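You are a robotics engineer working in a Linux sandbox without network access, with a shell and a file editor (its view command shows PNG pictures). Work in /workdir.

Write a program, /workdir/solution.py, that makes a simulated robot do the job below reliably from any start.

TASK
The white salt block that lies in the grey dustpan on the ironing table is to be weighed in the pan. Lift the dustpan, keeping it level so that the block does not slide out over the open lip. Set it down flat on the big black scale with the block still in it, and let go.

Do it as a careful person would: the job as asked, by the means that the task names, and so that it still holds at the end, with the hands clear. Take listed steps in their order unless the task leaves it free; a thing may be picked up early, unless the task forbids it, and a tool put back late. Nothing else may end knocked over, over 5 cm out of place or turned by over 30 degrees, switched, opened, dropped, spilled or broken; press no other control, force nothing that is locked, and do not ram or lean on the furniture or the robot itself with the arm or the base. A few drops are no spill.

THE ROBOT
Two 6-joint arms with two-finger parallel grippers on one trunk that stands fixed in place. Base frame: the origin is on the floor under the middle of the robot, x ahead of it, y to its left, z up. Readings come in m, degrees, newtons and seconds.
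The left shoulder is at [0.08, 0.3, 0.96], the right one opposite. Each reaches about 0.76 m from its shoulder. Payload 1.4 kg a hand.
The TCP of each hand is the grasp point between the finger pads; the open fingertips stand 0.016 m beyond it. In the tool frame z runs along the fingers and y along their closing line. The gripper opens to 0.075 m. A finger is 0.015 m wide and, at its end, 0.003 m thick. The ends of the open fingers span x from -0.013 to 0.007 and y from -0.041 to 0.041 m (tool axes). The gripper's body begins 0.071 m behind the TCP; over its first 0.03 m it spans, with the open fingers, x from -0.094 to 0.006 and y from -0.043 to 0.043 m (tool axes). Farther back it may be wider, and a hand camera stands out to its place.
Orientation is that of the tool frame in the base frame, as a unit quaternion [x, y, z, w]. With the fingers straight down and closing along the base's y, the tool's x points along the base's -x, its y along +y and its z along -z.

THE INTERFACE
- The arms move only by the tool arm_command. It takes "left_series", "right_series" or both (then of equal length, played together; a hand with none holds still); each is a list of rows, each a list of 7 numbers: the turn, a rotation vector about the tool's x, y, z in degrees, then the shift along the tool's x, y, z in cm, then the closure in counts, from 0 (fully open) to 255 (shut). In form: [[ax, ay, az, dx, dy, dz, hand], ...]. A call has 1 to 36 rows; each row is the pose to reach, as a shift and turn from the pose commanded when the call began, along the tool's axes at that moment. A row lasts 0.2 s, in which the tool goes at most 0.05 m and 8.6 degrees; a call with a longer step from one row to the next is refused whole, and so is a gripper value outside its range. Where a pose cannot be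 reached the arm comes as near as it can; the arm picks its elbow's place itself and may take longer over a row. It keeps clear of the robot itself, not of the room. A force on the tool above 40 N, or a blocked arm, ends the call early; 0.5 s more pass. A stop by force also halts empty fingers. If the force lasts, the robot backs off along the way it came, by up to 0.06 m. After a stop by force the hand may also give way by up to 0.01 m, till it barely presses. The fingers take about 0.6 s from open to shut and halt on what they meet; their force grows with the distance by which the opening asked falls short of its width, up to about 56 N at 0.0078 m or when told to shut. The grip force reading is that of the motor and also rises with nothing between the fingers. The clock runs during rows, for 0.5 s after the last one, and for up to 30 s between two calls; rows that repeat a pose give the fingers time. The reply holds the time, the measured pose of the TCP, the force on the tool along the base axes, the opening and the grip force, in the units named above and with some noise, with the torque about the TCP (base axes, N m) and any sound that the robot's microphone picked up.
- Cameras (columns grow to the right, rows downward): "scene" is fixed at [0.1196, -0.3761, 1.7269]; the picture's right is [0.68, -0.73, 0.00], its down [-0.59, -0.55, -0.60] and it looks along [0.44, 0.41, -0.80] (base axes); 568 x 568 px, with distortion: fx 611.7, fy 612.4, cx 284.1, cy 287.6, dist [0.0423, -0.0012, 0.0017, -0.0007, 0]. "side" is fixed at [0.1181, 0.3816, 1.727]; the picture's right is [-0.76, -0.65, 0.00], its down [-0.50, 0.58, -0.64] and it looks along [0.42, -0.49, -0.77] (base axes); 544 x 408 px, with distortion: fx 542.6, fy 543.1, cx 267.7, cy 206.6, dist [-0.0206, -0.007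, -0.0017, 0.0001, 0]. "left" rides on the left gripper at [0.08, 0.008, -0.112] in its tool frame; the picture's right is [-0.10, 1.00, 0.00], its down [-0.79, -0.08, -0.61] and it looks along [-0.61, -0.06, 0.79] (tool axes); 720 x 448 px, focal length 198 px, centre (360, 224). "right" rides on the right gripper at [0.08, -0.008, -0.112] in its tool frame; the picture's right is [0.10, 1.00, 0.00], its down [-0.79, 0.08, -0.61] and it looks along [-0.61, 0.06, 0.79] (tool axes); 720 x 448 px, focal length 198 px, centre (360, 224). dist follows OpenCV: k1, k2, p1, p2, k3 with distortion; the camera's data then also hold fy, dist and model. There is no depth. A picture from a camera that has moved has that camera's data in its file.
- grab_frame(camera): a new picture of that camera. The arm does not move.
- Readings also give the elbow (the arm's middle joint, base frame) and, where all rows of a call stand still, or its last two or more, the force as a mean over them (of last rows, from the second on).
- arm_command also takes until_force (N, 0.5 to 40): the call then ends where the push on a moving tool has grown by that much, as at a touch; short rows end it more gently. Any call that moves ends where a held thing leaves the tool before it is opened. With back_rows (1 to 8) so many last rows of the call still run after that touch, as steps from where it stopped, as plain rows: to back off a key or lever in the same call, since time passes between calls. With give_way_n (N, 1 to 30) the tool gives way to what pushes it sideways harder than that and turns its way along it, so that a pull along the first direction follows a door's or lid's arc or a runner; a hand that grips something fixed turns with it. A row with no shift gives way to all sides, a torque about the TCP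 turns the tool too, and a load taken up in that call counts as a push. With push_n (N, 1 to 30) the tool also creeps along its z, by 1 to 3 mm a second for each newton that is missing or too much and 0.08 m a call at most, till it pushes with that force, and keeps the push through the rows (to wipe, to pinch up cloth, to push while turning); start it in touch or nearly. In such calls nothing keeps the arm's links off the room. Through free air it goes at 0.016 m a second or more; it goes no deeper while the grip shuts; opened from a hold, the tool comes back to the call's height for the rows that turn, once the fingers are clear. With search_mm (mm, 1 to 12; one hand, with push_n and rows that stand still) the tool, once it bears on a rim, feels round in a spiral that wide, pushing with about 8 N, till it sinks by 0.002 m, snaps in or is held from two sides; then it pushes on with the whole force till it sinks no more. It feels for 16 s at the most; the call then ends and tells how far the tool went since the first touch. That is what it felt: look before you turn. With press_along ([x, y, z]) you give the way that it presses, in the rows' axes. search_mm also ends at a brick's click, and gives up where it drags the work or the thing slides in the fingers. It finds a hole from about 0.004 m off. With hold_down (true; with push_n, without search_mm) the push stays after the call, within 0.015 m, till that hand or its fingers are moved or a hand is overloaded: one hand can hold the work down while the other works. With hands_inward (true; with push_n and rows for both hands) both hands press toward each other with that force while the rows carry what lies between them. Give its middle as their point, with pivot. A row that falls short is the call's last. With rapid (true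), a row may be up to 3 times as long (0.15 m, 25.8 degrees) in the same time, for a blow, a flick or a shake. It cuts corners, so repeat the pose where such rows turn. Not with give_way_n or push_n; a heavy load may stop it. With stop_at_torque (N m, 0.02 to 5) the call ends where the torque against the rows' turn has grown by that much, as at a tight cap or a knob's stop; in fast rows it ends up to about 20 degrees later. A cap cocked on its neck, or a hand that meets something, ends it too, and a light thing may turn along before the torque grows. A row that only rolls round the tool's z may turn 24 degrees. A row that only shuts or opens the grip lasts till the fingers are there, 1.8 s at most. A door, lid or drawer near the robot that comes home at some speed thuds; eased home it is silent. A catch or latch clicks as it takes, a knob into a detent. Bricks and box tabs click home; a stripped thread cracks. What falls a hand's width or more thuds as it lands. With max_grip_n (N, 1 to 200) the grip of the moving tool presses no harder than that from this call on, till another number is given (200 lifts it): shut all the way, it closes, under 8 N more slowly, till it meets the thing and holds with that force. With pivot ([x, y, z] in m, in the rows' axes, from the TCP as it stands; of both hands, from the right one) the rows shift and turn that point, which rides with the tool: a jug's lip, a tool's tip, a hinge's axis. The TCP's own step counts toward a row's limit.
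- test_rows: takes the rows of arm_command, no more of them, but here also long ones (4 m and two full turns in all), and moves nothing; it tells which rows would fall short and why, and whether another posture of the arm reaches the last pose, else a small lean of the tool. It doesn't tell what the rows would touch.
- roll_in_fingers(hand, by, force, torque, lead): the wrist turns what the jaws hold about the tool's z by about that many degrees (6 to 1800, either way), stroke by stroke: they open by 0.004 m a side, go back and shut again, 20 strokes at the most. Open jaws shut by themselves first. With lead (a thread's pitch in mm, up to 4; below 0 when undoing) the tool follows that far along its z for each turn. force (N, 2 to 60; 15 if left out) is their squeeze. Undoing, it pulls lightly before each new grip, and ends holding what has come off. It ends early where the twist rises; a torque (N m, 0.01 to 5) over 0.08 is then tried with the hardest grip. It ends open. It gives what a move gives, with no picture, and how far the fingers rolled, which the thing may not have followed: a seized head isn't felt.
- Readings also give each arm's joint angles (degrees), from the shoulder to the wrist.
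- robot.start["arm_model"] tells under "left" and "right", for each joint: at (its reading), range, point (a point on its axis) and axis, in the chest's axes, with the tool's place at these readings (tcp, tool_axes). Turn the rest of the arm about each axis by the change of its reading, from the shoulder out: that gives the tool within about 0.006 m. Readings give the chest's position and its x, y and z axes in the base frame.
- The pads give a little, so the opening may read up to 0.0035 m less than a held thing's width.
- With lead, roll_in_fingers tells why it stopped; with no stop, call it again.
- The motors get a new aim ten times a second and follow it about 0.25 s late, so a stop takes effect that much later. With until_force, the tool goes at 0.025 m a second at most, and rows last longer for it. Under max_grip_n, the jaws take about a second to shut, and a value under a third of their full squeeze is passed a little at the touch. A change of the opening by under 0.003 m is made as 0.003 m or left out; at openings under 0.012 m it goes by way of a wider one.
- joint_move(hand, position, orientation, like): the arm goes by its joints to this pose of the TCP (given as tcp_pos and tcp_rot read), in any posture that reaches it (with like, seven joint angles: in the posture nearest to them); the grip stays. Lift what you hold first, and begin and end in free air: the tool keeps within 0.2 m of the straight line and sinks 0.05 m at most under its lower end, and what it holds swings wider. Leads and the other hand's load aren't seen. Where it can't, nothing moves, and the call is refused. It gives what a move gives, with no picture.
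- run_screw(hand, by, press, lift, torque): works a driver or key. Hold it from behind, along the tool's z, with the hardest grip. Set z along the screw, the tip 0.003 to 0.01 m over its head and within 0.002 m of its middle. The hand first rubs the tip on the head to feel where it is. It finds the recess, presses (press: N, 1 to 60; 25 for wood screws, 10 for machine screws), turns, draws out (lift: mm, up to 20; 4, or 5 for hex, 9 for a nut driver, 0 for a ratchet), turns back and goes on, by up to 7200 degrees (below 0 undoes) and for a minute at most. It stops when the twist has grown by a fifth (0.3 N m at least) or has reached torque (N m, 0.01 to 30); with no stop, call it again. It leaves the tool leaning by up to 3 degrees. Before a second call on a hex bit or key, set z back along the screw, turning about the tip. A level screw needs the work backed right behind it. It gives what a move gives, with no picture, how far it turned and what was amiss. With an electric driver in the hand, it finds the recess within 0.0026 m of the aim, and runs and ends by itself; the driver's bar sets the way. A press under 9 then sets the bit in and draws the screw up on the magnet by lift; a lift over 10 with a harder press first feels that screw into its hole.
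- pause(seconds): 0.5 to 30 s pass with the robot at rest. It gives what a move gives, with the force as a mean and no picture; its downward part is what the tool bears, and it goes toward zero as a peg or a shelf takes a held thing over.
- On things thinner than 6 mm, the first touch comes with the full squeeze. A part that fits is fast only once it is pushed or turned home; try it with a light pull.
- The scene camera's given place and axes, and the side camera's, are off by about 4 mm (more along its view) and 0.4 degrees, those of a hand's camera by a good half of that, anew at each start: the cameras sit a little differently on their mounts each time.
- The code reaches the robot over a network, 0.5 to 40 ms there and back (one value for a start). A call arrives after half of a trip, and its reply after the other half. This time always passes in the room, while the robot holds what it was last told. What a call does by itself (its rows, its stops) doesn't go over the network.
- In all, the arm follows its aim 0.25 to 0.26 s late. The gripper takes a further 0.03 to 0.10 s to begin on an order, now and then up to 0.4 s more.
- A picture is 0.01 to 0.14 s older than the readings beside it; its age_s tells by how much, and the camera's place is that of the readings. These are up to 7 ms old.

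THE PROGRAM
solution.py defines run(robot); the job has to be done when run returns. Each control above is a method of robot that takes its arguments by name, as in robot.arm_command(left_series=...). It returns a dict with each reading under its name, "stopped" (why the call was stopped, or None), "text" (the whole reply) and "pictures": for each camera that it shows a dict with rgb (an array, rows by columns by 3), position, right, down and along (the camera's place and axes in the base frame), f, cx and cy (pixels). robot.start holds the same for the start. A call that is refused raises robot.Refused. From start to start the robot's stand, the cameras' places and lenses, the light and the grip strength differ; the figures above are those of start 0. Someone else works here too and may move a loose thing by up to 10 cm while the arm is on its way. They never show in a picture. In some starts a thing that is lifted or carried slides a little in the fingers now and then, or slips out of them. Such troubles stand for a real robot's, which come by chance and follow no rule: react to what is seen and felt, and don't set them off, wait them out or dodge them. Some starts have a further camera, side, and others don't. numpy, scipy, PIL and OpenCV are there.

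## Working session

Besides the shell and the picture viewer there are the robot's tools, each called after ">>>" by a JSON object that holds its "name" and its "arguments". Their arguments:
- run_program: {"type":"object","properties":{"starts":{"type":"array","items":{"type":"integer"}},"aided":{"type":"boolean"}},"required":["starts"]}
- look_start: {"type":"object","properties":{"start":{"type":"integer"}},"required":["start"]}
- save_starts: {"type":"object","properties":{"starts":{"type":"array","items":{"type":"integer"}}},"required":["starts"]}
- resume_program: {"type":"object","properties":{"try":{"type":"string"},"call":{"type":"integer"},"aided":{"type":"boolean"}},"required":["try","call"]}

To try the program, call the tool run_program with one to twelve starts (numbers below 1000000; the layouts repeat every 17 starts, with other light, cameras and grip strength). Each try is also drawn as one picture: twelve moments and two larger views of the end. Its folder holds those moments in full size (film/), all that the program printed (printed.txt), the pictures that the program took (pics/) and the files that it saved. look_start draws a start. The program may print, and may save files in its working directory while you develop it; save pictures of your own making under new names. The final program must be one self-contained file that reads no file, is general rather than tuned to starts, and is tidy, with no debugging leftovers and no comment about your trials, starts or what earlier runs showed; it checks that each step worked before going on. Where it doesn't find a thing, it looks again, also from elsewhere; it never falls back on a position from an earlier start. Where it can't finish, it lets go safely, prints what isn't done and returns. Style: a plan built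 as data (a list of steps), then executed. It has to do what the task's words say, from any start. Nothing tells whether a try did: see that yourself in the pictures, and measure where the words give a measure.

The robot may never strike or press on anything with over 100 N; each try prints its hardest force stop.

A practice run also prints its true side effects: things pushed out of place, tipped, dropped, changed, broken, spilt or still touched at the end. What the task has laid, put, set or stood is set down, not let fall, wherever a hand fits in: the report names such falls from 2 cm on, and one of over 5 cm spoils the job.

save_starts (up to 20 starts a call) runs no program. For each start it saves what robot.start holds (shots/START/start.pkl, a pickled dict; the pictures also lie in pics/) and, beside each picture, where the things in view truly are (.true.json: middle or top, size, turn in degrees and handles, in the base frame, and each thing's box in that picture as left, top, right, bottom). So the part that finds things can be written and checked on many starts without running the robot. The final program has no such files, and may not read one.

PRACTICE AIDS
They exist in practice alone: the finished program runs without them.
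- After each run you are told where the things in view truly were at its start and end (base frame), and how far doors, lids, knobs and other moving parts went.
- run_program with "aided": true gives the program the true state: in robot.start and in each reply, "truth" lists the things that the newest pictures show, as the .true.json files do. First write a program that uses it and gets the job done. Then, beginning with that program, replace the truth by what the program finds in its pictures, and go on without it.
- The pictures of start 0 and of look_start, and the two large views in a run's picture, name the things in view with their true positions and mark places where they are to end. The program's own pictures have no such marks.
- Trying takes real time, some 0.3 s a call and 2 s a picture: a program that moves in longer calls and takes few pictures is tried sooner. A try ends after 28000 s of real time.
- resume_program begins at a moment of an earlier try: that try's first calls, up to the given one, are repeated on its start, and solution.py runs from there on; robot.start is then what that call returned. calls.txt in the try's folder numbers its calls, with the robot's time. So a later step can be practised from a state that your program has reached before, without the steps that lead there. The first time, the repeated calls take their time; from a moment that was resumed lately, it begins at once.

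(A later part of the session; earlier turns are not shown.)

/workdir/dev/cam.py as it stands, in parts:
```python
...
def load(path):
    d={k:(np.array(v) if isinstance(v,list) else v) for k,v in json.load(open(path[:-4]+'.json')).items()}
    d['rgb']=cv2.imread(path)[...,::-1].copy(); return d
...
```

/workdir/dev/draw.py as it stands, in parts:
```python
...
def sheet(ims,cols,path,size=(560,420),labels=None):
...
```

```bash
cd /workdir; ls; ls dev runs; cat dev/vis.py
```

```text
dev
pics
runs
shots
solution.py
start0
dev:
arm.py
base.py
cam.py
draw.py
exp.py
fits.pkl
kin.py
m0.png
m1.png
m2.png
mont.py
opt.py
reach.py
t1.py
t2.py
t3.py
t4.py
t5.py
tr.py
tri.py
v.png
v2.png
vis.py
zoom.py
zoom2.py

runs:
002_start0
003_start0
004_start0
005_start0
006_start0
006_start10
import cv2
import numpy as np
from scipy.spatial.transform import Rotation

TABLE_Z = 0.886


def pose(position=(0, 0, 0), yaw=0.0, pitch=0.0, roll=0.0):
    """4x4 pose; angles in degrees, a positive pitch lowers the x axis."""
    T = np.eye(4)
    T[:3, :3] = Rotation.from_euler("ZYX", [yaw, pitch, roll], degrees=True).as_matrix()
    T[:3, 3] = position
    return T


def angles(T):
    """Yaw, pitch and roll of a pose in degrees."""
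    return Rotation.from_matrix(T[:3, :3]).as_euler("ZYX", degrees=True)


def apply(T, points):
    return np.asarray(points, float) @ T[:3, :3].T + T[:3, 3]


def twist(v):
    """Pose from a shift (m) and a rotation vector (rad)."""
    T = np.eye(4)
    T[:3, :3] = Rotation.from_rotvec(v[3:]).as_matrix()
    T[:3, 3] = v[:3]
    return T


def untwist(T):
    return np.r_[T[:3, 3], Rotation.from_matrix(T[:3, :3]).as_rotvec()]


inv = np.linalg.inv


class View:
    """One picture with its camera."""

    def __init__(self, picture, hidden=None):
        self.frame = np.eye(4)
        axes = np.column_stack([picture[k] for k in ("right", "down", "along")])
        self.frame[:3, :3] = Rotation.from_matrix(axes).as_matrix()
        self.frame[:3, 3] = picture["position"]
        self.focal = np.array([picture["f"], picture.get("fy", picture["f"])])
        self.centre = np.array([picture["cx"], picture["cy"]]) - 0.5
        self.dist = picture.get("dist")
        self.rgb = np.asarray(picture["rgb"])
        light = np.log(cv2.GaussianBlur(self.rgb.astype(np.float32), (0, 0), 0.7) + 25)
        red, green, blue = np.moveaxis(light, 2, 0)
        self.image = np.dstack([(red + green + blue) / 3, 1.5 * (blue - red)])
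        self.free = np.ones(self.rgb.shape[:2], np.uint8)
        if hidden is not None:
            cv2.fillPoly(self.free, [np.int32(hidden)], 0)

    def project(self, points):
        p = (points - self.frame[:3, 3]) @ self.frame[:3, :3]
        xy = p[..., :2] / np.maximum(p[..., 2:], 1e-3)
        if self.dist is not None:
            k1, k2, p1, p2, k3 = self.dist
            x, y = xy[..., 0], xy[..., 1]
            r = np.minimum(x * x + y * y, 1.0)
            gain = 1 + r * (k1 + r * (k2 + r * k3))
            xy = np.stack([x * gain + 2 * p1 * x * y + p2 * (r + 2 * x * x),
                           y * gain + 2 * p2 * x * y + p1 * (r + 2 * y * y)], -1)
        return xy * self.focal + self.centre

    def shows(self, uv):
        rows, cols = self.free.shape
        u, v = np.clip(uv[..., 0], 0, cols - 1).astype(int), np.clip(uv[..., 1], 0, rows - 1).astype(int)
        return (u > 2) & (u < cols - 3) & (v > 2) & (v < rows - 3) & (self.free[v, u] > 0)

    def sample(self, uv):
        grid = uv.reshape(len(uv), -1, 2).astype(np.float32)
        values = cv2.remap(self.image, grid, None, cv2.INTER_LINEAR, borderMode=cv2.BORDER_REPLICATE)
        return values.reshape(uv.shape)


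class Shape:
    """Edges to match, flat faces that hide them, and an optional rounded bar along x."""

    def __init__(self, lines, faces, bar=None, spacing=0.006):
        points, tangents = [], []
        for line in lines:
            for a, b in zip(np.array(line[:-1], float), np.array(line[1:], float)):
                length = np.linalg.norm(b - a)
                count = max(1, round(length / spacing))
                points += [a + (b - a) * (k + 0.5) / count for k in range(count)]
                tangents += [(b - a) / length] * count
        self.points, self.tangents = np.array(points), np.array(tangents)
        self.faces = []
        for face in faces:
            face = np.array(face, float)
            normal = np.cross(face[1] - face[0], face[2] - face[0])
            normal /= np.linalg.norm(normal)
            self.faces.append((face, normal, np.cross(normal, np.roll(face, -1, 0) - face)))
        self.bar = bar

    def bar_outline(self, eye):
        """Points where the line of sight grazes the bar (an array of rings), with tangents."""
        rings = self.bar
        round_ = np.roll(rings, -1, 1) - np.roll(rings, 1, 1)
        along = np.gradient(rings, axis=0)
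        facing = np.sum(np.cross(round_, along) * (eye - rings), -1)
        following = np.roll(facing, -1, 1)
        i, j = np.nonzero(facing * following < 0)
        share = (facing[i, j] / (facing[i, j] - following[i, j]))[:, None]
        points = rings[i, j] + share * (np.roll(rings, -1, 1)[i, j] - rings[i, j])
        tangents = np.cross(np.cross(round_, along)[i, j], eye - points)
        return points, tangents / np.linalg.norm(tangents, axis=1, keepdims=True)

    def visible(self, eye):
        points, tangents = self.points, self.tangents
        if self.bar is not None:
            extra = self.bar_outline(eye)
            points, tangents = np.vstack([points, extra[0]]), np.vstack([tangents, extra[1]])
        rays = eye - points
        rays /= np.linalg.norm(rays, axis=1, keepdims=True)
        clear = np.ones(len(points), bool)
        for face, normal, inward in self.faces:
            gap = (face[0] - points) @ normal
            reach = gap / (rays @ normal + 1e-12)
            hits = points + reach[:, None] * rays
            inside = np.all(hits @ inward.T > np.sum(face * inward, 1), 1)
            clear &= ~(inside & (reach > 0) & (np.abs(gap) > 0.0005))
        return points[clear], tangents[clear]


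def box_faces(low, high):
    (a, b, c), (d, e, f) = low, high
    return [[(a, b, f), (d, b, f), (d, e, f), (a, e, f)],
            [(a, b, c), (a, e, c), (a, e, f), (a, b, f)], [(d, b, c), (d, e, c), (d, e, f), (d, b, f)],
            [(a, b, c), (d, b, c), (d, b, f), (a, b, f)], [(a, e, c), (d, e, c), (d, e, f), (a, e, f)]]


PAR = dict(half=0.1215, wall=0.048, knee=0.05, toe=0.204, toe_z=0.003, band=0.170, band_z=0.005, lip=0.215, lip_z=0.001,
           lip_half=0.1215, foot=0.0, root_z=0.0385, slope=0.14, hw0=0.011, hw1=0.011, hw2=0.011, hh0=0.01, hh1=0.01, hh2=0.01, end=-0.128)


def make_pan(P=PAR, block=True):
    """Origin: middle of the back wall's foot; x runs to the lip."""
    w, h = P['half'], P['wall']
    lines = [[(0, -w, h), (0, w, h)], [(0, -w, P['foot']), (0, w, P['foot'])],
             [(P['band'], -w, P['band_z']), (P['band'], w, P['band_z'])], [(P['lip'], -w, P['lip_z']), (P['lip'], w, P['lip_z'])]]
    faces = [[(0, -w, 0), (0, w, 0), (0, w, h), (0, -w, h)]]
    for y in (-w, w):
        side = [(P['toe'], y, P['foot']), (0, y, P['foot']), (0, y, h), (P['knee'], y, h), (P['toe'], y, P['toe_z'])]
        lines += [side, [(P['toe'], y, P['lip_z']), (P['lip'], y, P['lip_z'])]]
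        faces.append(side)
    faces.append([(0, -w, 0.002), (P['band'], -w, 0.002), (P['band'], w, 0.002), (0, w, 0.002)])
    if block:
        faces += box_faces((0.052, -0.044, 0.003), (0.112, 0.044, 0.05))
    x = np.r_[np.linspace(0, -0.11, 23), np.linspace(-0.113, P['end'], 6)]
    taper = np.interp(x, [P['end'], -0.122, -0.113], [0.15, 0.7, 1])
    wide = np.interp(-x, [0, 0.05, 0.11], [P['hw0'], P['hw1'], P['hw2']]) * taper
    tall = np.interp(-x, [0, 0.05, 0.11], [P['hh0'], P['hh1'], P['hh2']]) * taper
    a = np.linspace(0, 2 * np.pi, 32, endpoint=False) + 0.05
    c, s = (np.sign(v) * np.abs(v) ** 0.75 for v in (np.cos(a), np.sin(a)))
    bar = np.stack([x[:, None] + 0 * a, wide[:, None] * c, (P['root_z'] - P['slope'] * x)[:, None] + tall[:, None] * s], -1)
    z0, z1 = P['root_z'], P['root_z'] + 0.115 * P['slope']
    faces += [[(0, -0.009, z0), (0, 0.009, z0), (-0.115, 0.009, z1), (-0.115, -0.009, z1)],
              [(0, 0, z0 - 0.008), (0, 0, z0 + 0.008), (-0.115, 0, z1 + 0.008), (-0.115, 0, z1 - 0.008)],
              [(-0.11, -0.009, z1 - 0.008), (-0.11, 0.009, z1 - 0.008), (-0.11, 0.009, z1 + 0.008), (-0.11, -0.009, z1 + 0.008)]]
    return Shape(lines, faces, bar)


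SPAR = dict(half=0.1485, r=0.022, dx=0.106, dl=0.0125, dw=0.0305)


def make_scale(P=SPAR):
    """Origin: middle of the top; x runs to the display."""
    rim = []
    for quarter in range(4):
        for a in np.radians(90 * quarter + np.linspace(0, 90, 5)):
            corner = np.sqrt(2) * np.array([np.cos(np.radians(90 * quarter + 45)), np.sin(np.radians(90 * quarter + 45))])
            rim.append((*(corner * (P['half'] - P['r']) + P['r'] * np.array([np.cos(a), np.sin(a)])), 0))
    a, b, c = P['dx'] - P['dl'], P['dx'] + P['dl'], P['dw']
    return Shape([rim + rim[:1], [(a, -c, 0), (b, -c, 0), (b, c, 0), (a, c, 0), (a, -c, 0)]], [])


def outline(view, shape, T):
    """The shape's points that the view shows, with their pixels and the normals there."""
    points, tangents = shape.visible(apply(inv(T), view.frame[:3, 3]))
    uv = view.project(apply(T, points))
    along = view.project(apply(T, points + 0.001 * tangents)) - uv
    along /= np.linalg.norm(along, axis=1, keepdims=True) + 1e-9
    keep = view.shows(uv)
    return points[keep], uv[keep], along[keep, ::-1] * [1, -1]


def nearest_edges(view, uv, normals, reach):
    """Offset (px) of the likeliest edge along each normal, and how clear it is (0 to 1)."""
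    steps = np.arange(-reach - 2, reach + 2.5, 1.0)
    aside = np.arange(-3, 4.0)
    grid = (uv[:, None, None] + steps[None, :, None, None] * normals[:, None, None]
            + aside[None, None, :, None] * (normals[:, ::-1] * [1, -1])[:, None, None])
    profile = view.sample(grid).mean(2)
    slope = np.linalg.norm(profile[:, 2:] - profile[:, :-2], axis=2)
    left, middle, right = slope[:, :-2], slope[:, 1:-1], slope[:, 2:]
    peak = (middle >= left) & (middle > right)
    offset = steps[2:-2] + peak * 0.5 * (right - left) / (2 * middle - left - right + 1e-9)
    clarity = peak * middle ** 2 / (middle ** 2 + 0.1 ** 2)
    best = np.argmax(clarity * np.sqrt(middle) * np.exp(-(offset / reach) ** 2), 1)
    rows = np.arange(len(uv))
    return offset[rows, best], clarity[rows, best]


def fit(views, shape, guess, spread, reaches=(10, 8, 6, 4, 3, 2, 2)):
    """Move the shape onto the pictures' edges; spread holds the guess's doubt along its own axes (m, degrees)."""
    spread = np.r_[spread[:3], np.radians(spread[3:])]
    T = guess
    for reach in reaches:
        rows, errors, clarities = [], [], []
        for view in views:
            points, uv, normals = outline(view, shape, T)
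            if len(points) == 0:
                continue
            offset, clarity = nearest_edges(view, uv, normals, reach)
            rows.append(np.column_stack([np.sum((view.project(apply(T @ twist(1e-5 * e), points)) - uv) * normals, 1)
                                         for e in np.eye(6)]) / 1e-5)
            errors.append(offset)
            clarities.append(clarity)
        if sum(map(len, errors)) < 25:
            return guess, 0.0
        J, error, clarity = np.vstack(rows), np.concatenate(errors), np.concatenate(clarities)
        drift, step = untwist(inv(guess) @ T), np.zeros(6)
        for _ in range(6):
            weight = clarity / (1 + ((error - J @ step) / (0.4 * reach)) ** 2) ** 2 / (1.0 * reach) ** 2
            step = np.linalg.solve(J.T @ (weight[:, None] * J) + np.diag(spread ** -2),
                                   J.T @ (weight * error) - drift / spread ** 2)
        T = T @ twist(step)
    return T, float(np.mean(clarity * np.exp(-((error - J @ step) / 1.5) ** 2)))


def edge_maps(view):
    """For eight directions of the normal: how near each pixel is to such an edge."""
    smooth = cv2.GaussianBlur(view.image, (0, 0), 1.2)
    gx, gy = (cv2.Sobel(smooth, cv2.CV_32F, *d) / 4 for d in ((1, 0), (0, 1)))
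    xx, xy, yy = (cv2.GaussianBlur(np.sum(p * q, 2), (0, 0), 1.5) for p, q in ((gx, gx), (gx, gy), (gy, gy)))
    maps = []
    for a in np.arange(8) * np.pi / 4:
        power = np.maximum((xx - yy) * np.cos(a) + 2 * xy * np.sin(a), 0)
        found = (power / (xx + yy + 0.06 ** 2)).astype(np.float32) ** 2
        near = cv2.GaussianBlur(cv2.dilate(found, np.ones((5, 5))), (0, 0), 2)
        maps.append(near - 0.7 * cv2.GaussianBlur(near, (0, 0), 12))
    return np.array(maps)


def search(view, shape, xs, ys, zs, yaws, spread, tries=14):
    """The best upright pose of the shape over a grid of places, with its score."""
    maps = edge_maps(view)
    places = np.stack(np.meshgrid(xs, ys, zs, indexing="ij"), -1).reshape(-1, 3)
    found = []
    for yaw in yaws:
        turn = pose(yaw=yaw)
        points, tangents = shape.visible(apply(inv(pose(places.mean(0), yaw)), view.frame[:3, 3]))
        every = max(1, len(points) // 80)
        points, tangents = apply(turn, points[::every]), apply(turn, tangents[::every])
        uv = view.project(places[:, None] + points)
        along = view.project(places[:, None] + points + 0.002 * tangents) - uv
        way = np.round(np.arctan2(along[..., 0], -along[..., 1]) * 8 / np.pi).astype(int) % 8
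        shown = view.shows(uv)
        pixel = np.where(shown[..., None], uv + 0.5, 0).astype(int)
        score = np.sum(maps[way, pixel[..., 1], pixel[..., 0]] * shown, 1)
        found += [(score[i] / len(points), places[i], yaw) for i in np.argsort(-score)[:40]]
    seeds = []
    for _, place, yaw in sorted(found, key=lambda item: -item[0]):
        if all(np.linalg.norm(place - p) + 0.002 * abs(yaw - y) > 0.018 for p, y in seeds):
            seeds.append((place, yaw))
        if len(seeds) == tries:
            break
    return max((fit([view], shape, pose(*seed), spread) for seed in seeds), key=lambda result: result[1])
```

```bash
cd /workdir; cat dev/arm.py; cat dev/exp.py; cat dev/draw.py dev/cam.py
```

```text
class Arm:
    """One arm: its kinematics, the pose last commanded and the newest readings."""

    JOINTS = [0, 1, 3, 4, 5, 6]
    STIFFNESS = np.array([80.0, 80.0, 80.0, 10.0, 10.0, 10.0])   # N m per radian

    def __init__(self, robot, side):
        self.robot, self.side, self.reply = robot, side, robot.start
        model, chest = robot.start["arm_model"][side], np.array(robot.start["chest position"])
        self.zero, self.limits, self.pivots, self.axes = (
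            np.array(model[key])[self.JOINTS] for key in ("at", "range", "point", "axis"))
        self.pivots = self.pivots + chest
        self.axes /= np.linalg.norm(self.axes, axis=1, keepdims=True)
        self.home = self.tool
        self.command, self.closure = self.tool, 0
        self.trim = np.zeros(6)
        self.load = np.zeros(4)

    @property
    def tool(self):
        T = pose(self.reply[self.side + "_tcp_pos"])
        T[:3, :3] = Rotation.from_quat(self.reply[self.side + "_tcp_rot"]).as_matrix()
        return T

    @property
    def joints(self):
        return np.array(self.reply[self.side + "_joint angles"])[self.JOINTS]

    @property
    def width(self):
        return self.reply[self.side + "_width"]

    def chain(self, joints):
        """Tool pose, joint pivots and joint axes at these angles."""
        T, pivots, axes = np.eye(4), [], []
        turns = Rotation.from_rotvec(self.axes * np.radians(joints - self.zero)[:, None]).as_matrix()
        for pivot, axis, turn in zip(self.pivots, self.axes, turns):
            pivots.append(apply(T, pivot))
            axes.append(T[:3, :3] @ axis)
            link = pose(pivot - turn @ pivot)
            link[:3, :3] = turn
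            T = T @ link
        return T @ self.home, np.array(pivots), np.array(axes)

    def solve(self, target, joints=None):
        """Joint angles for a tool pose, and by how much (m) they miss it."""
        joints = self.joints if joints is None else joints
        scale = np.array([1, 1, 1, 0.2, 0.2, 0.2])
        for _ in range(40):
            T, pivots, axes = self.chain(joints)
            error = gap(T, target) * scale
            if np.linalg.norm(error) < 1e-4:
                break
            J = np.hstack([np.cross(axes, T[:3, 3] - pivots), axes]).T * scale[:, None]
            step = np.degrees(np.linalg.solve(J.T @ J + 1e-4 * np.eye(6), J.T @ error))
            joints = np.clip(joints + step / max(1, np.abs(step).max() / 20), *self.limits.T)
        return joints, np.linalg.norm(error)

    def braced(self, target, load):
        """The command under which the joints sag to the target; load is (weight, its moment in tool axes)."""
        if load[0] <= 0:
            return target
        joints, _ = self.solve(target)
        T, pivots, axes = self.chain(joints)
        torque = np.sum(axes * np.cross(apply(T, load[1:] / load[0]) - pivots, [0, 0, load[0]]), 1)
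        return shifted(target, gap(T, self.chain(joints + np.degrees(torque / self.STIFFNESS))[0]))

    def play(self, poses, **options):
        """Run through commanded poses, one a row; returns why it stopped, or None."""
        for first in range(0, len(poses), 36):
            rows = []
            for T in poses[first:first + 36]:
                v = untwist(inv(self.command) @ T)
                rows.append([*map(float, np.degrees(v[3:])), *map(float, 100 * v[:3]), self.closure])
            self.reply = self.robot.arm_command(**{self.side + "_series": rows}, **options)
            self.command = T
            if self.reply["stopped"]:
                self.command, self.trim = self.tool, np.zeros(6)
                return self.reply["stopped"]
        return None

    def move(self, target, step=0.03, turn=6.0, load=None, trim=None):
        """Go straight to a tool pose, easing in and out."""
        self.load = self.load if load is None else load
        self.trim = self.trim if trim is None else trim
        way = gap(self.command, shifted(self.braced(target, self.load), self.trim))
        count = int(np.ceil(max(1, 1.6 * np.linalg.norm(way[:3]) / step, 1.6 * np.degrees(np.linalg.norm(way[3:])) / turn)))
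        shares = (1 - np.cos(np.pi * np.arange(1, count + 1) / count)) / 2
        self.aim = target
        return self.play([shifted(self.command, share * way) for share in shares])

    def grip(self, closure):
        self.closure = closure
        return self.play([self.command] * 4)


def gap(start, end):
    """Shift and turn, along the base axes, from one pose to another."""
    return np.r_[end[:3, 3] - start[:3, 3], Rotation.from_matrix(end[:3, :3] @ start[:3, :3].T).as_rotvec()]


def shifted(T, way):
    moved = twist(np.r_[T[:3, 3] + way[:3], way[3:]])
    moved[:3, :3] = moved[:3, :3] @ T[:3, :3]
    return moved
import pickle
np.set_printoptions(precision=4, suppress=True, linewidth=170)
PAN = make_pan(); LOG = []
FLIP = np.diag([-1.0, 1, -1, 1])
def truth(r, name):
    for t in r.get('truth') or []:
        if t['name'] == name: return t
def show(a, tag=''):
    e = gap(a.aim, a.tool); r = a.reply
    dq = a.solve(a.command)[0] - a.joints
    print(tag, r['time_s'], a.tool[:3,3], 'e', (e[:3]*1000).round(1), np.degrees(e[3:]).round(1), 'dq', dq.round(1), 'F', r[a.side+'_wrist_force'], a.width, r[a.side+'_grip_force'], r['stopped'] or '', 'short' if 'short' in r['text'] else '')
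def look(robot, arm, guess, wide=False, fixed=False, tag=''):
    r = robot.grab_frame(camera=arm.side); pics = dict(r['pictures'])
    v = View(r['pictures'][arm.side])
    if wide:
        x, y, z = guess[:3,3]; g = np.arange(-.12,.121,.01)
        T, s = search(v, PAN, x+g, y+g, z+np.array([-.02,0,.02]), np.arange(-20,21,5), [.02,.02,.02,4,4,5])
    else:
        T, s = max((fit([v], PAN, guess@pose([0,0,dz]), [.015,.015,.015,5,5,5]) for dz in (0,-.008,.008)), key=lambda a: a[1])
    tr = {t['name']: t for t in r['truth']}
    if fixed:
        for c in ('scene', 'side'):
            if c in robot.start['pictures']:
                q = robot.grab_frame(camera=c); pics.update(q['pictures']); tr.update({t['name']: t for t in q['truth']})
    t = tr.get('dustpan')
    LOG.append(dict(tag=tag, pics=pics, truth=tr, reply={k: v for k, v in arm.reply.items() if k != 'pictures'}, command=arm.command, pan=T))
    H = inv(T) @ arm.tool
    print('     pan', T[:3,3], angles(T).round(1), round(s,2), 'in', H[:3,3], 'lean', round(np.degrees(np.arctan2(H[0,2], -H[2,2])),1), 'true', t and (t['centre'], t['tilt'], t['foot_top_z']))
    return T
def grasp_pose(lean, x, dz):
    return pose([x, 0, 0.0385 - 0.14*x + dz], pitch=-lean) @ FLIP
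def run(robot):
    L, R = Arm(robot, 'left'), Arm(robot, 'right')
    T = pose(np.array(truth(robot.start, 'dustpan')['centre']) - [.044,0,.032])
    S = np.array(truth(robot.start, 'bathroom scale')['centre'])
    L.move(pose([0.28, 0.32, 0.98])@FLIP); L.move(pose([0.18, 0.46, 0.98], yaw=50)@FLIP); show(L)
    R.move(pose([0.29, -0.3, 1.0])@FLIP)
    G = grasp_pose(50, -0.022, -0.013)
    R.move(T @ grasp_pose(30, -0.05, 0.16)); show(R); T = look(robot, R, T, True, True, 'hover')
    R.move(T @ pose([0,0,.07]) @ G); R.grip(60); show(R); T = look(robot, R, T, True, tag='above')
    R.move(T @ G, step=.015); show(R); T = look(robot, R, T, tag='at')
    R.move(T @ G, trim=gap(R.tool, R.aim)); show(R)
    R.grip(255); show(R); T = look(robot, R, T, fixed=True, tag='grip')
    H = inv(R.tool) @ T
    load = 5.5*np.r_[1, apply(H, [0.075, 0, 0.025])]
    t0 = R.tool
    aim = pose([0,0,.045]) @ t0 @ H @ pose(pitch=-3) @ inv(H)
    R.move(aim, step=.01, turn=2, load=load, trim=np.zeros(6)); show(R, 'lift'); T = look(robot, R, R.tool @ H, tag='lift')
    for k in range(2):
        R.move(aim, step=.01, turn=2, trim=R.trim + gap(R.tool, aim)); show(R, 'trim')
    T = look(robot, R, R.tool @ H, fixed=True, tag='up')
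    way = np.r_[S[:2] - [0.123, 0] - T[:2,3], 0]
    for k in range(1, 5):
        a = pose(way*k/4) @ aim
        R.move(a, step=.02); show(R, 'carry'); T = look(robot, R, R.tool @ H, fixed=True, tag='carry')
        R.trim = R.trim + 0.7*gap(R.tool, a)
    a = pose([0,0,-.021]) @ a
    R.move(a, step=.006); show(R, 'down'); T = look(robot, R, R.tool @ H, tag='down')
    a = a @ H @ pose(pitch=3) @ inv(H)
    R.move(a, step=.008, turn=2, load=np.zeros(4), trim=np.zeros(6)); show(R, 'unload'); T = look(robot, R, R.tool @ H, fixed=True, tag='unload')
    R.grip(60); show(R, 'open')
    R.move(pose([-.01,0,.08]) @ R.tool); show(R); T = look(robot, R, T, fixed=True, tag='off')
    pickle.dump((LOG, {k: v for k, v in robot.start.items()}), open('log.pkl', 'wb'))
from vis import *
def draw(view, items, z=2, crop=True):
    im=cv2.resize(view.rgb[...,::-1].copy(),None,fx=z,fy=z,interpolation=cv2.INTER_CUBIC); allp=[]
    for k,(shape,T) in enumerate(items):
        _,uv,_=outline(view,shape,T); allp.append(uv)
        for u in uv: cv2.circle(im,tuple(np.round((u+.5)*z-.5).astype(int)),1,[(0,0,255),(0,255,0),(255,0,255),(0,255,255)][k%4],-1)
    if crop:
        a=np.vstack(allp)
        if len(a):
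            lo=np.maximum(a.min(0)-20,0)*z; hi=(a.max(0)+20)*z
            im=im[int(lo[1]):int(hi[1]),int(lo[0]):int(hi[0])]
    return im
def sheet(ims,cols,path,size=(560,420),labels=None):
    out=[]
    for k,im in enumerate(ims):
        s=min(size[0]/im.shape[1],size[1]/im.shape[0]); im=cv2.resize(im,None,fx=s,fy=s,interpolation=cv2.INTER_AREA)
        c=np.zeros((size[1],size[0],3),np.uint8); c[:im.shape[0],:im.shape[1]]=im[:size[1],:size[0]]
        if labels: cv2.putText(c,str(labels[k]),(4,18),0,0.6,(0,255,255),2)
        out.append(c)
    while len(out)%cols: out.append(out[0]*0)
    cv2.imwrite(path,np.vstack([np.hstack(out[i:i+cols]) for i in range(0,len(out),cols)]))
import numpy as np, cv2, pickle, json, glob
def project(pic, P):
    P=np.asarray(P,float)-pic['position']
    x,y,z=P@pic['right'],P@pic['down'],P@pic['along']
    x,y=x/z,y/z
    if 'dist' in pic:
        k1,k2,p1,p2,k3=pic['dist']; r=x*x+y*y; g=1+k1*r+k2*r*r+k3*r**3
        x,y=x*g+2*p1*x*y+p2*(r+2*x*x), y*g+p1*(r+2*y*y)+2*p2*x*y
    return np.stack([pic['f']*x+pic['cx'],pic.get('fy',pic['f'])*y+pic['cy']],-1)
def load(path):
    d={k:(np.array(v) if isinstance(v,list) else v) for k,v in json.load(open(path[:-4]+'.json')).items()}
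    d['rgb']=cv2.imread(path)[...,::-1].copy(); return d
def truth(i):
    T={}
    for f in glob.glob(f'shots/{i}/pics/*.true.json'):
        for t in json.load(open(f))['things']: T[t['name']]=t
    return T
```

```bash
cd /workdir; ls runs/006_start0 runs/006_start0/film runs/006_start10; cat runs/006_start0/printed.txt; echo; cat runs/006_start10/printed.txt; nproc; cat dev/t5.py
```

```text
runs/006_start0:
calls.txt
film
film.png
log.pkl
pics
printed.txt
solution.py

runs/006_start0/film:
00_0s.png
01_5s.png
02_17s.png
03_19s.png
04_25s.png
05_25s.png
06_29s.png
07_31s.png
08_34s.png
09_39s.png
10_41s.png
11_41s.png

runs/006_start10:
calls.txt
film
film.png
log.pkl
pics
printed.txt
solution.py
 5.1 [0.1797 0.4582 0.9787] e [-0.3 -1.8 -1.3] [-0.   0.1 -0.3] dq [-0.3  0.3 -0.6  0.2 -0.   0.1] F [1.5, -0.9, -0.1] 0.075 0.1  
 9.9 [ 0.425  -0.1723  1.0923] e [-3.  -2.3  0.8] [0.4 0.3 0.1] dq [ 0.4  0.4 -0.3 -0.4  0.8  0.4] F [1.2, 0.0, 0.3] 0.075 0.0  
     pan [ 0.4732 -0.1667  0.8757] [-1.   2.1  1.3] 0.72 in [-0.056  -0.0015  0.2148] lean 31.7 true ([0.522, -0.17, 0.918], 0, [0.886, 0.95])
 14.1 [ 0.4555 -0.1685  0.9723] e [ 0.7  0.1 -2.7] [ 0.4  0.7 -0.2] dq [ 0.3 -0.6  0.4 -0.4  0.4 -0.3] F [2.8, 1.7, 1.1] 0.057 0.1  
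     pan [ 0.4771 -0.1688  0.8801] [0.  2.2 2. ] 0.63 in [-0.0252  0.0034  0.0912] lean 49.4 true ([0.522, -0.17, 0.918], 0, [0.886, 0.95])
 16.7 [ 0.4576 -0.1685  0.9157] e [1.3 1.3 6.2] [ 0.2 -0.4 -0.4] dq [-0.2  0.4  0.9 -0.9 -0.5 -0.4] F [0.3, 0.4, 1.1] 0.057 0.1  
     pan [ 0.4805 -0.1716  0.8791] [-0.4  1.2  2. ] 0.64 in [-0.0237  0.0041  0.0359] lean 49.4 true ([0.522, -0.17, 0.918], 0, [0.886, 0.95])
 17.5 [ 0.4584 -0.1721  0.9073] e [-0.7  0.3 -0.9] [-0.  -0.   0.3] dq [-0.2  0.5  0.4 -0.6 -0.2 -0.2] F [0.5, 1.2, 1.2] 0.057 0.1  
 19.0 [ 0.458 -0.172  0.906] e [-1.1  0.4 -2.2] [-0.   0.1  0.3] dq [-0.2  0.3  0.5 -0.6 -0.2 -0.2] F [-1.5, 0.1, 0.4] 0.0215 56.0  
     pan [ 0.4819 -0.1727  0.8792] [-0.3  0.9  1.7] 0.66 in [-0.0244  0.0013  0.0264] lean 49.6 true ([0.522, -0.17, 0.918], 0, [0.886, 0.95])
lift 22.5 [ 0.4395 -0.1775  0.9278] e [-17.1  -5.5 -21.9] [-1.4  5.8  0.1] dq [ 0.2 -3.  -2.4 -6.4  2.4 -0.5] F [1.5, 0.0, -8.3] 0.0215 55.8  
     pan [ 0.4612 -0.1779  0.8992] [-0.2  5.   1.3] 0.68 in [-0.0241  0.0009  0.0266] lean 50.9 true ([0.504, -0.177, 0.932], 4, [0.886, 0.978])
trim 24.1 [ 0.4491 -0.1744  0.9376] e [ -7.5  -2.4 -12.1] [-1.4  3.1  0.4] dq [  0.1  -2.7  -2.5 -10.    2.5  -0.5] F [-0.2, -1.3, -7.4] 0.0215 55.9  
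trim 25.2 [ 0.4592 -0.1712  0.947 ] e [ 2.6  0.8 -2.7] [-0.4 -0.   0.2] dq [ 0.1 -2.7 -2.5 -9.9  2.5 -0. ] F [0.5, -0.1, -7.7] 0.0215 55.5  
     pan [ 0.4836 -0.1716  0.9213] [-0.1 -1.1  2. ] 0.64 in [-0.0239  0.0013  0.0261] lean 50.6 true ([0.522, -0.17, 0.958], 1, [0.922, 0.994])
carry 27.2 [ 0.4555 -0.0871  0.9571] e [ 8.  -0.5  7.4] [-1.2 -2.6  0.8] dq [-0.  -2.  -2.4 -8.5  3.6  0.1] F [-6.4, -5.7, -8.8] 0.0215 56.2  
     pan [ 0.4811 -0.087   0.9325] [ 0.7 -3.7  1.2] 0.66 in [-0.0239  0.0008  0.0262] lean 50.6 true ([0.517, -0.084, 0.972], 4, [0.926, 1.018])
carry 29.3 [ 0.4449 -0.0038  0.9574] e [ 6.6 -2.6  7.7] [-0.6 -2.5  0.5] dq [ 0.2 -1.9 -2.8 -6.6  4.8  0.6] F [-3.4, -6.5, -8.0] 0.0215 56.0  
     pan [ 0.4713 -0.0037  0.9325] [ 0.6 -3.8  2.1] 0.67 in [-0.0247  0.0012  0.0266] lean 50.4 true ([0.507, -0.001, 0.971], 4, [0.926, 1.015])
carry 31.3 [0.4336 0.0833 0.9572] e [ 4.4 -0.9  7.5] [-0.  -1.5  0.1] dq [ 0.3 -1.8 -2.7 -5.8  6.   0.8] F [-5.9, -12.5, -8.9] 0.0217 56.3  
     pan [0.4571 0.0834 0.9287] [ 0.4 -0.6  2.5] 0.7 in [-0.0231  0.0013  0.0287] lean 52.5 true ([0.495, 0.087, 0.964], 1, [0.926, 1.001])
carry 33.4 [0.4235 0.1718 0.9553] e [3.5 2.2 5.6] [ 0.5 -1.  -0.2] dq [ 0.1 -2.  -2.5 -5.   6.5  0.3] F [-6.2, -16.9, -10.4] 0.0217 56.3  
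     pan [0.4468 0.1722 0.927 ] [-0.1 -0.3  3.3] 0.71 in [-0.0232  0.0012  0.0284] lean 52.4 true ([0.485, 0.177, 0.96], 2, [0.922, 0.997])
down 35.5 [0.4262 0.1687 0.9381] e [ 6.2 -0.9  9.4] [-0.5 -2.3 -0.9] dq [ 0.1 -3.1  0.2 -5.8  4.4  0.9] F [5.3, 13.4, -0.3] 0.0217 55.5  
     pan [0.4502 0.1682 0.9095] [-0.7 -1.3  1.9] 0.69 in [-0.0233  0.0011  0.0291] lean 52.7 true ([0.486, 0.174, 0.944], 2, [0.905, 0.982])
unload 38.6 [0.4212 0.1673 0.9364] e [-0.2 -2.3  6.4] [-0.8 -1.1 -0.2] dq [-0.2  0.5  0.1 -0.4 -1.4  0.5] F [-4.9, -10.0, -2.3] 0.0217 56.7  
     pan [0.4445 0.1666 0.9068] [-0.1  1.3  1.5] 0.65 in [-0.0239  0.0014  0.029 ] lean 51.1 true ([0.482, 0.174, 0.942], 0, [0.91, 0.974])
open 40.2 [0.4214 0.1688 0.9357] e [ 0.  -0.8  5.7] [-0.4 -0.6  0.2] dq [-0.1  0.   0.9 -0.7 -0.6  0.5] F [-3.9, -5.8, -1.1] 0.0576 0.0  
 41.3 [0.4193 0.1667 0.9657] e [  7.9  -2.1 -50. ] [ 0.8 -0.4 -0.1] dq [ 0.8 -5.9  2.   3.4  0.3 -0.2] F [-2.1, -3.4, -0.6] 0.0576 0.1  short
     pan [0.4423 0.1679 0.9074] [0.  2.4 1.6] 0.78 in [-0.0253  0.0004  0.0573] lean 52.1 true ([0.482, 0.174, 0.942], 0, [0.91, 0.974])

 5.1 [0.1792 0.4589 0.9794] e [-0.8 -1.1 -0.6] [-0.1  0.2 -0.2] dq [-0.2  0.2 -0.3 -0.1 -0.1  0.1] F [0.7, -1.0, -1.7] 0.075 0.1  
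 9.5 [ 0.3761 -0.2217  1.0857] e [-1.9 -1.7 -5.8] [-0.3  1.4  0.1] dq [ 0.4 -0.3 -0.7 -0.3  0.3  0.2] F [-0.3, 0.8, -3.5] 0.075 0.1  
     pan [ 0.4771 -0.2126  0.9038] [-5.8 -4.7 -1.9] 0.51 in [-0.0842 -0.0253  0.1888] lean 23.8 true ([0.472, -0.22, 0.918], 0, [0.886, 0.95])
 13.8 [ 0.4469 -0.2076  1.0028] e [-0.6 -1.2  2.6] [ 0.3 -0.1  0.2] dq [ 0.3  0.6  0.1 -0.3  0.5 -0. ] F [1.2, -0.3, 1.4] 0.057 0.1  
     pan [ 0.5839 -0.1314  0.9242] [-17.7  -1.3  -1. ] 0.5 in [-0.1055 -0.1158  0.0789] lean 53.2 true ([0.472, -0.22, 0.918], 0, [0.886, 0.95])
 18.2 [ 0.572  -0.1253  0.9799] e [ 9.5 -1.3 27.6] [ 0.5 -4.6 -0.2] dq [ 0.2  2.2  0.1  3.  -1.2  1.3] F [-7.8, -5.8, 2.0] 0.057 0.1  
     pan [ 0.5825 -0.1349  0.9365] [-18.3  -2.8  -2.4] 0.31 in [-0.0109  0.004   0.0442] lean 52.8 true ([0.472, -0.22, 0.918], 0, [0.886, 0.95])
 19.2 [ 0.566  -0.1262  0.9754] e [ 5.3  0.3 11.4] [ 0.4 -2.  -0.9] dq [ 0.2  2.7  1.1  3.1 -2.3  0.9] F [-4.9, -4.2, 5.2] 0.057 0.2  
 20.9 [ 0.5677 -0.1307  0.9797] e [ 7.  -4.2 15.7] [-0.4 -3.1 -1.9] dq [ 0.2  2.7  1.4  3.2 -4.   0.8] F [-3.0, -2.6, 5.7] 0.0 37.7  
     pan [ 0.5857 -0.1306  0.9391] [-17.6  -3.8  -2. ] 0.39 in [-0.0144 -0.007   0.0414] lean 51.9 true ([0.472, -0.22, 0.918], 0, [0.886, 0.95])
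lift 25.9 [ 0.5729 -0.1358  1.0564] e [ 7.2 -5.7 32.6] [ 1.  -5.4 -2.4] dq [ 0.2 -0.6 -0.2  0.2  0.5 -0.1] F [1.5, 0.5, -0.2] 0.0 38.0  
     pan [ 0.6059 -0.1379  1.0114] [-20.1 -10.5   0.7] 0.28 in [-0.023  -0.0088  0.0501] lean 53.0 true ([0.472, -0.22, 0.918], 0, [0.886, 0.95])
trim 27.7 [ 0.5654 -0.1316  1.0404] e [-0.3 -1.5 16.6] [ 0.6 -2.1 -0.9] dq [ 0.   0.8  0.4  0.5 -0.5 -0.4] F [-0.1, -0.8, 0.8] 0.0 38.3  
trim 28.8 [ 0.5645 -0.1293  1.021 ] e [-1.2  0.8 -2.8] [-0.2  0.3  0.4] dq [ 0.   0.9 -0.2  0.6 -0.3 -0.3] F [-3.7, -2.5, -0.3] 0.0 37.8  
     pan [ 0.5878 -0.1328  0.9826] [-16.1  -5.3  -4.7] 0.36 in [-0.0197 -0.0064  0.04  ] lean 53.0 true ([0.472, -0.22, 0.918], 0, [0.886, 0.95])
carry 30.9 [ 0.5198 -0.067   1.0113] e [  1.8  -0.1 -12.5] [-0.2  1.5  0.9] dq [ 0.4  0.3 -0.3  1.2  1.   0.7] F [0.1, -0.6, 0.3] 0.0 38.4  
     pan [ 0.5382 -0.067   0.9714] [-16.3  -5.6  -2.6] 0.31 in [-0.0137 -0.007   0.0412] lean 51.7 true ([0.472, -0.22, 0.918], 0, [0.886, 0.95])
carry 33.0 [ 0.4693 -0.0072  1.0212] e [-1.  -3.5 -2.6] [-0.6  0.3 -0. ] dq [ 0.3  0.6 -0.  -0.1  0.6  0.1] F [-5.2, -10.6, -4.1] 0.0 38.2  
     pan [ 0.4907 -0.008   0.9792] [-17.6  -7.3  -2.5] 0.4 in [-0.0151 -0.0077  0.044 ] lean 51.2 true ([0.472, -0.22, 0.918], 0, [0.886, 0.95])
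carry 35.2 [0.4239 0.0582 1.0231] e [ 1.3 -1.3 -0.7] [-0.3 -0.3  0.6] dq [ 0.3  0.7 -0.2 -0.1  0.7  0.1] F [-2.3, -8.1, -3.0] 0.0 38.0  
     pan [0.4408 0.0593 0.9907] [-15.6  -8.3  -0.4] 0.28 in [-0.0112 -0.0058  0.0343] lean 50.8 true ([0.472, -0.22, 0.918], 0, [0.886, 0.95])
carry 36.6 [0.4119 0.0877 1.0259] e [ 37.  -35.    2.1] [ 3.  -1.8  0.5] dq [ 5.3  0.7  0.5 -1.7  0.8  8.5] F [-2.6, -8.1, -2.7] 0.0 38.1  short
     pan [0.4286 0.0921 0.993 ] [-16.2  -8.6   3.8] 0.31 in [-0.0098 -0.0066  0.0353] lean 51.1 true ([0.472, -0.22, 0.918], 0, [0.886, 0.95])
down 38.5 [0.3994 0.0888 1.0009] e [ 24.5 -33.9  -1.9] [-1.4  0.4  1.3] dq [ 7.5  1.4  0.  -4.8  0.9 11.3] F [2.8, 6.5, 1.2] 0.0 37.4  short
     pan [0.4176 0.0875 0.9703] [-14.8  -8.9  -2.6] 0.28 in [-0.013  -0.0049  0.0328] lean 49.8 true ([0.472, -0.22, 0.918], 0, [0.886, 0.95])
unload 41.0 [0.4237 0.0612 1.0076] e [ 46.8 -60.9   3.9] [ 0.1 -1.1  1. ] dq [  7.8  21.5 -40.   15.5   0.9  12.7] F [-1.5, -1.4, -1.3] 0.0 38.2  
     pan [0.4418 0.0626 0.9665] [-16.4  -4.6  -1.1] 0.37 in [-0.0136 -0.0073  0.0421] lean 52.1 true ([0.472, -0.22, 0.918], 0, [0.886, 0.95])
open 42.9 [0.4234 0.0605 1.0107] e [ 46.5 -61.6   7. ] [ 0.5 -1.1  0.9] dq [  7.9  21.8 -40.   15.2   1.2  12.7] F [-0.9, -2.0, -2.1] 0.0577 0.1  
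 44.8 [0.4593 0.0004 1.1032] e [ 45.9 -60.1  12.5] [ 1.3 -1.8  1.2] dq [  9.   19.4 -34.1  13.9   3.6  13.2] F [1.3, 2.3, 1.6] 0.0577 0.0  
     pan [0.4403 0.0623 0.9745] [-17.2  -5.7  -1.9] 0.26 in [ 0.0489 -0.0577  0.1227] lean 52.3 true ([0.472, -0.22, 0.918], 0, [0.886, 0.95])
2
import sys,time,types; sys.path.insert(0,'dev')
import pickle; from draw import *
exec(open('dev/arm.py').read())
np.set_printoptions(precision=0,suppress=True,linewidth=160)
s=pickle.load(open('shots/0/start.pkl','rb')); A=Arm(types.SimpleNamespace(start=s),'right')
FLIP=np.diag([-1.,1,-1,1])
def ok(T):
    q,e=A.solve(T); return e<1e-3 and q[2]>20 and np.all(q>A.limits[:,0]+2) and np.all(q<A.limits[:,1]-2),q
for lean in (42,52,62):
  for yaw in (0,12,25):
    G=pose([-.022,0,.03],pitch=-lean)@FLIP; load=6.6*np.r_[1,apply(inv(G),[.075,0,.025])]; out=[]
    for x in (.502,.552,.602):
        for y in np.arange(0.05,.4,.01):
            P=pose([x,y,.925],yaw)@pose([-.105,0,0],pitch=-2)
            a,q=ok(A.braced(P@G,load)); b,_=ok(pose([0,0,-.015])@P@G)
            if not(a and b): break
        out.append((x,round(y-.01,2),q))
    print(lean,yaw,out)
for x in (.33,.428,.478,.578):
  for y in (-.32,-.2,0,.17):
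    print(x,y,[(l,ok(pose([x,y,.886])@pose([dx,0,z],pitch=-l)@FLIP)[0]) for l,dx,z in [(25,-.07,.2),(35,-.07,.18),(42,-.04,.1),(52,-.04,.1),(64,-.04,.1),(42,-.022,.03),(52,-.022,.03),(64,-.022,.03)]])
```

View /workdir/start0/pics/000_scene.png

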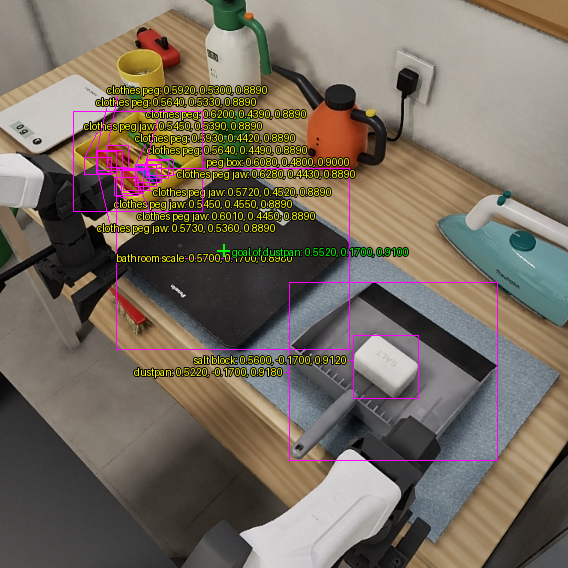

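```bash
cd /workdir; cat > dev/t6.py <<'E'
import sys; sys.path.insert(0,'dev')
import pickle; from draw import *
ims=[];lab=[]
for s in (0,10):
    LOG,st=pickle.load(open(f'runs/006_start{s}/log.pkl','rb'))
    for k in ([0,1,2,5,9,12] if s==0 else [0,1]):
        ims.append(LOG[k]['pics']['right']['rgb'][...,::-1].copy()); lab.append(f"{s} {LOG[k]['tag']}")
    if s==10:
        ims.append(st['pictures']['right']['rgb'][...,::-1].copy()); lab.append('10 start')
sheet(ims,3,'dev/v.png',size=(600,374),labels=lab)
print(st.keys()); print(st['pictures']['right'].keys())
E
python dev/t6.py
```

```text
dict_keys(['stopped', 'text', 'time_s', 'left_tcp_pos', 'left_tcp_rot', 'left_wrist_force', 'left_torque', 'left_width', 'left_grip_force', 'left_joint angles', 'left_elbow', 'right_tcp_pos', 'right_tcp_rot', 'right_wrist_force', 'right_torque', 'right_width', 'right_grip_force', 'right_joint angles', 'right_elbow', 'chest position', 'chest axes', 'truth', 'pictures', 'arm_model'])
dict_keys(['position', 'right', 'down', 'along', 'f', 'cx', 'cy', 'age_s', 'rgb'])
```

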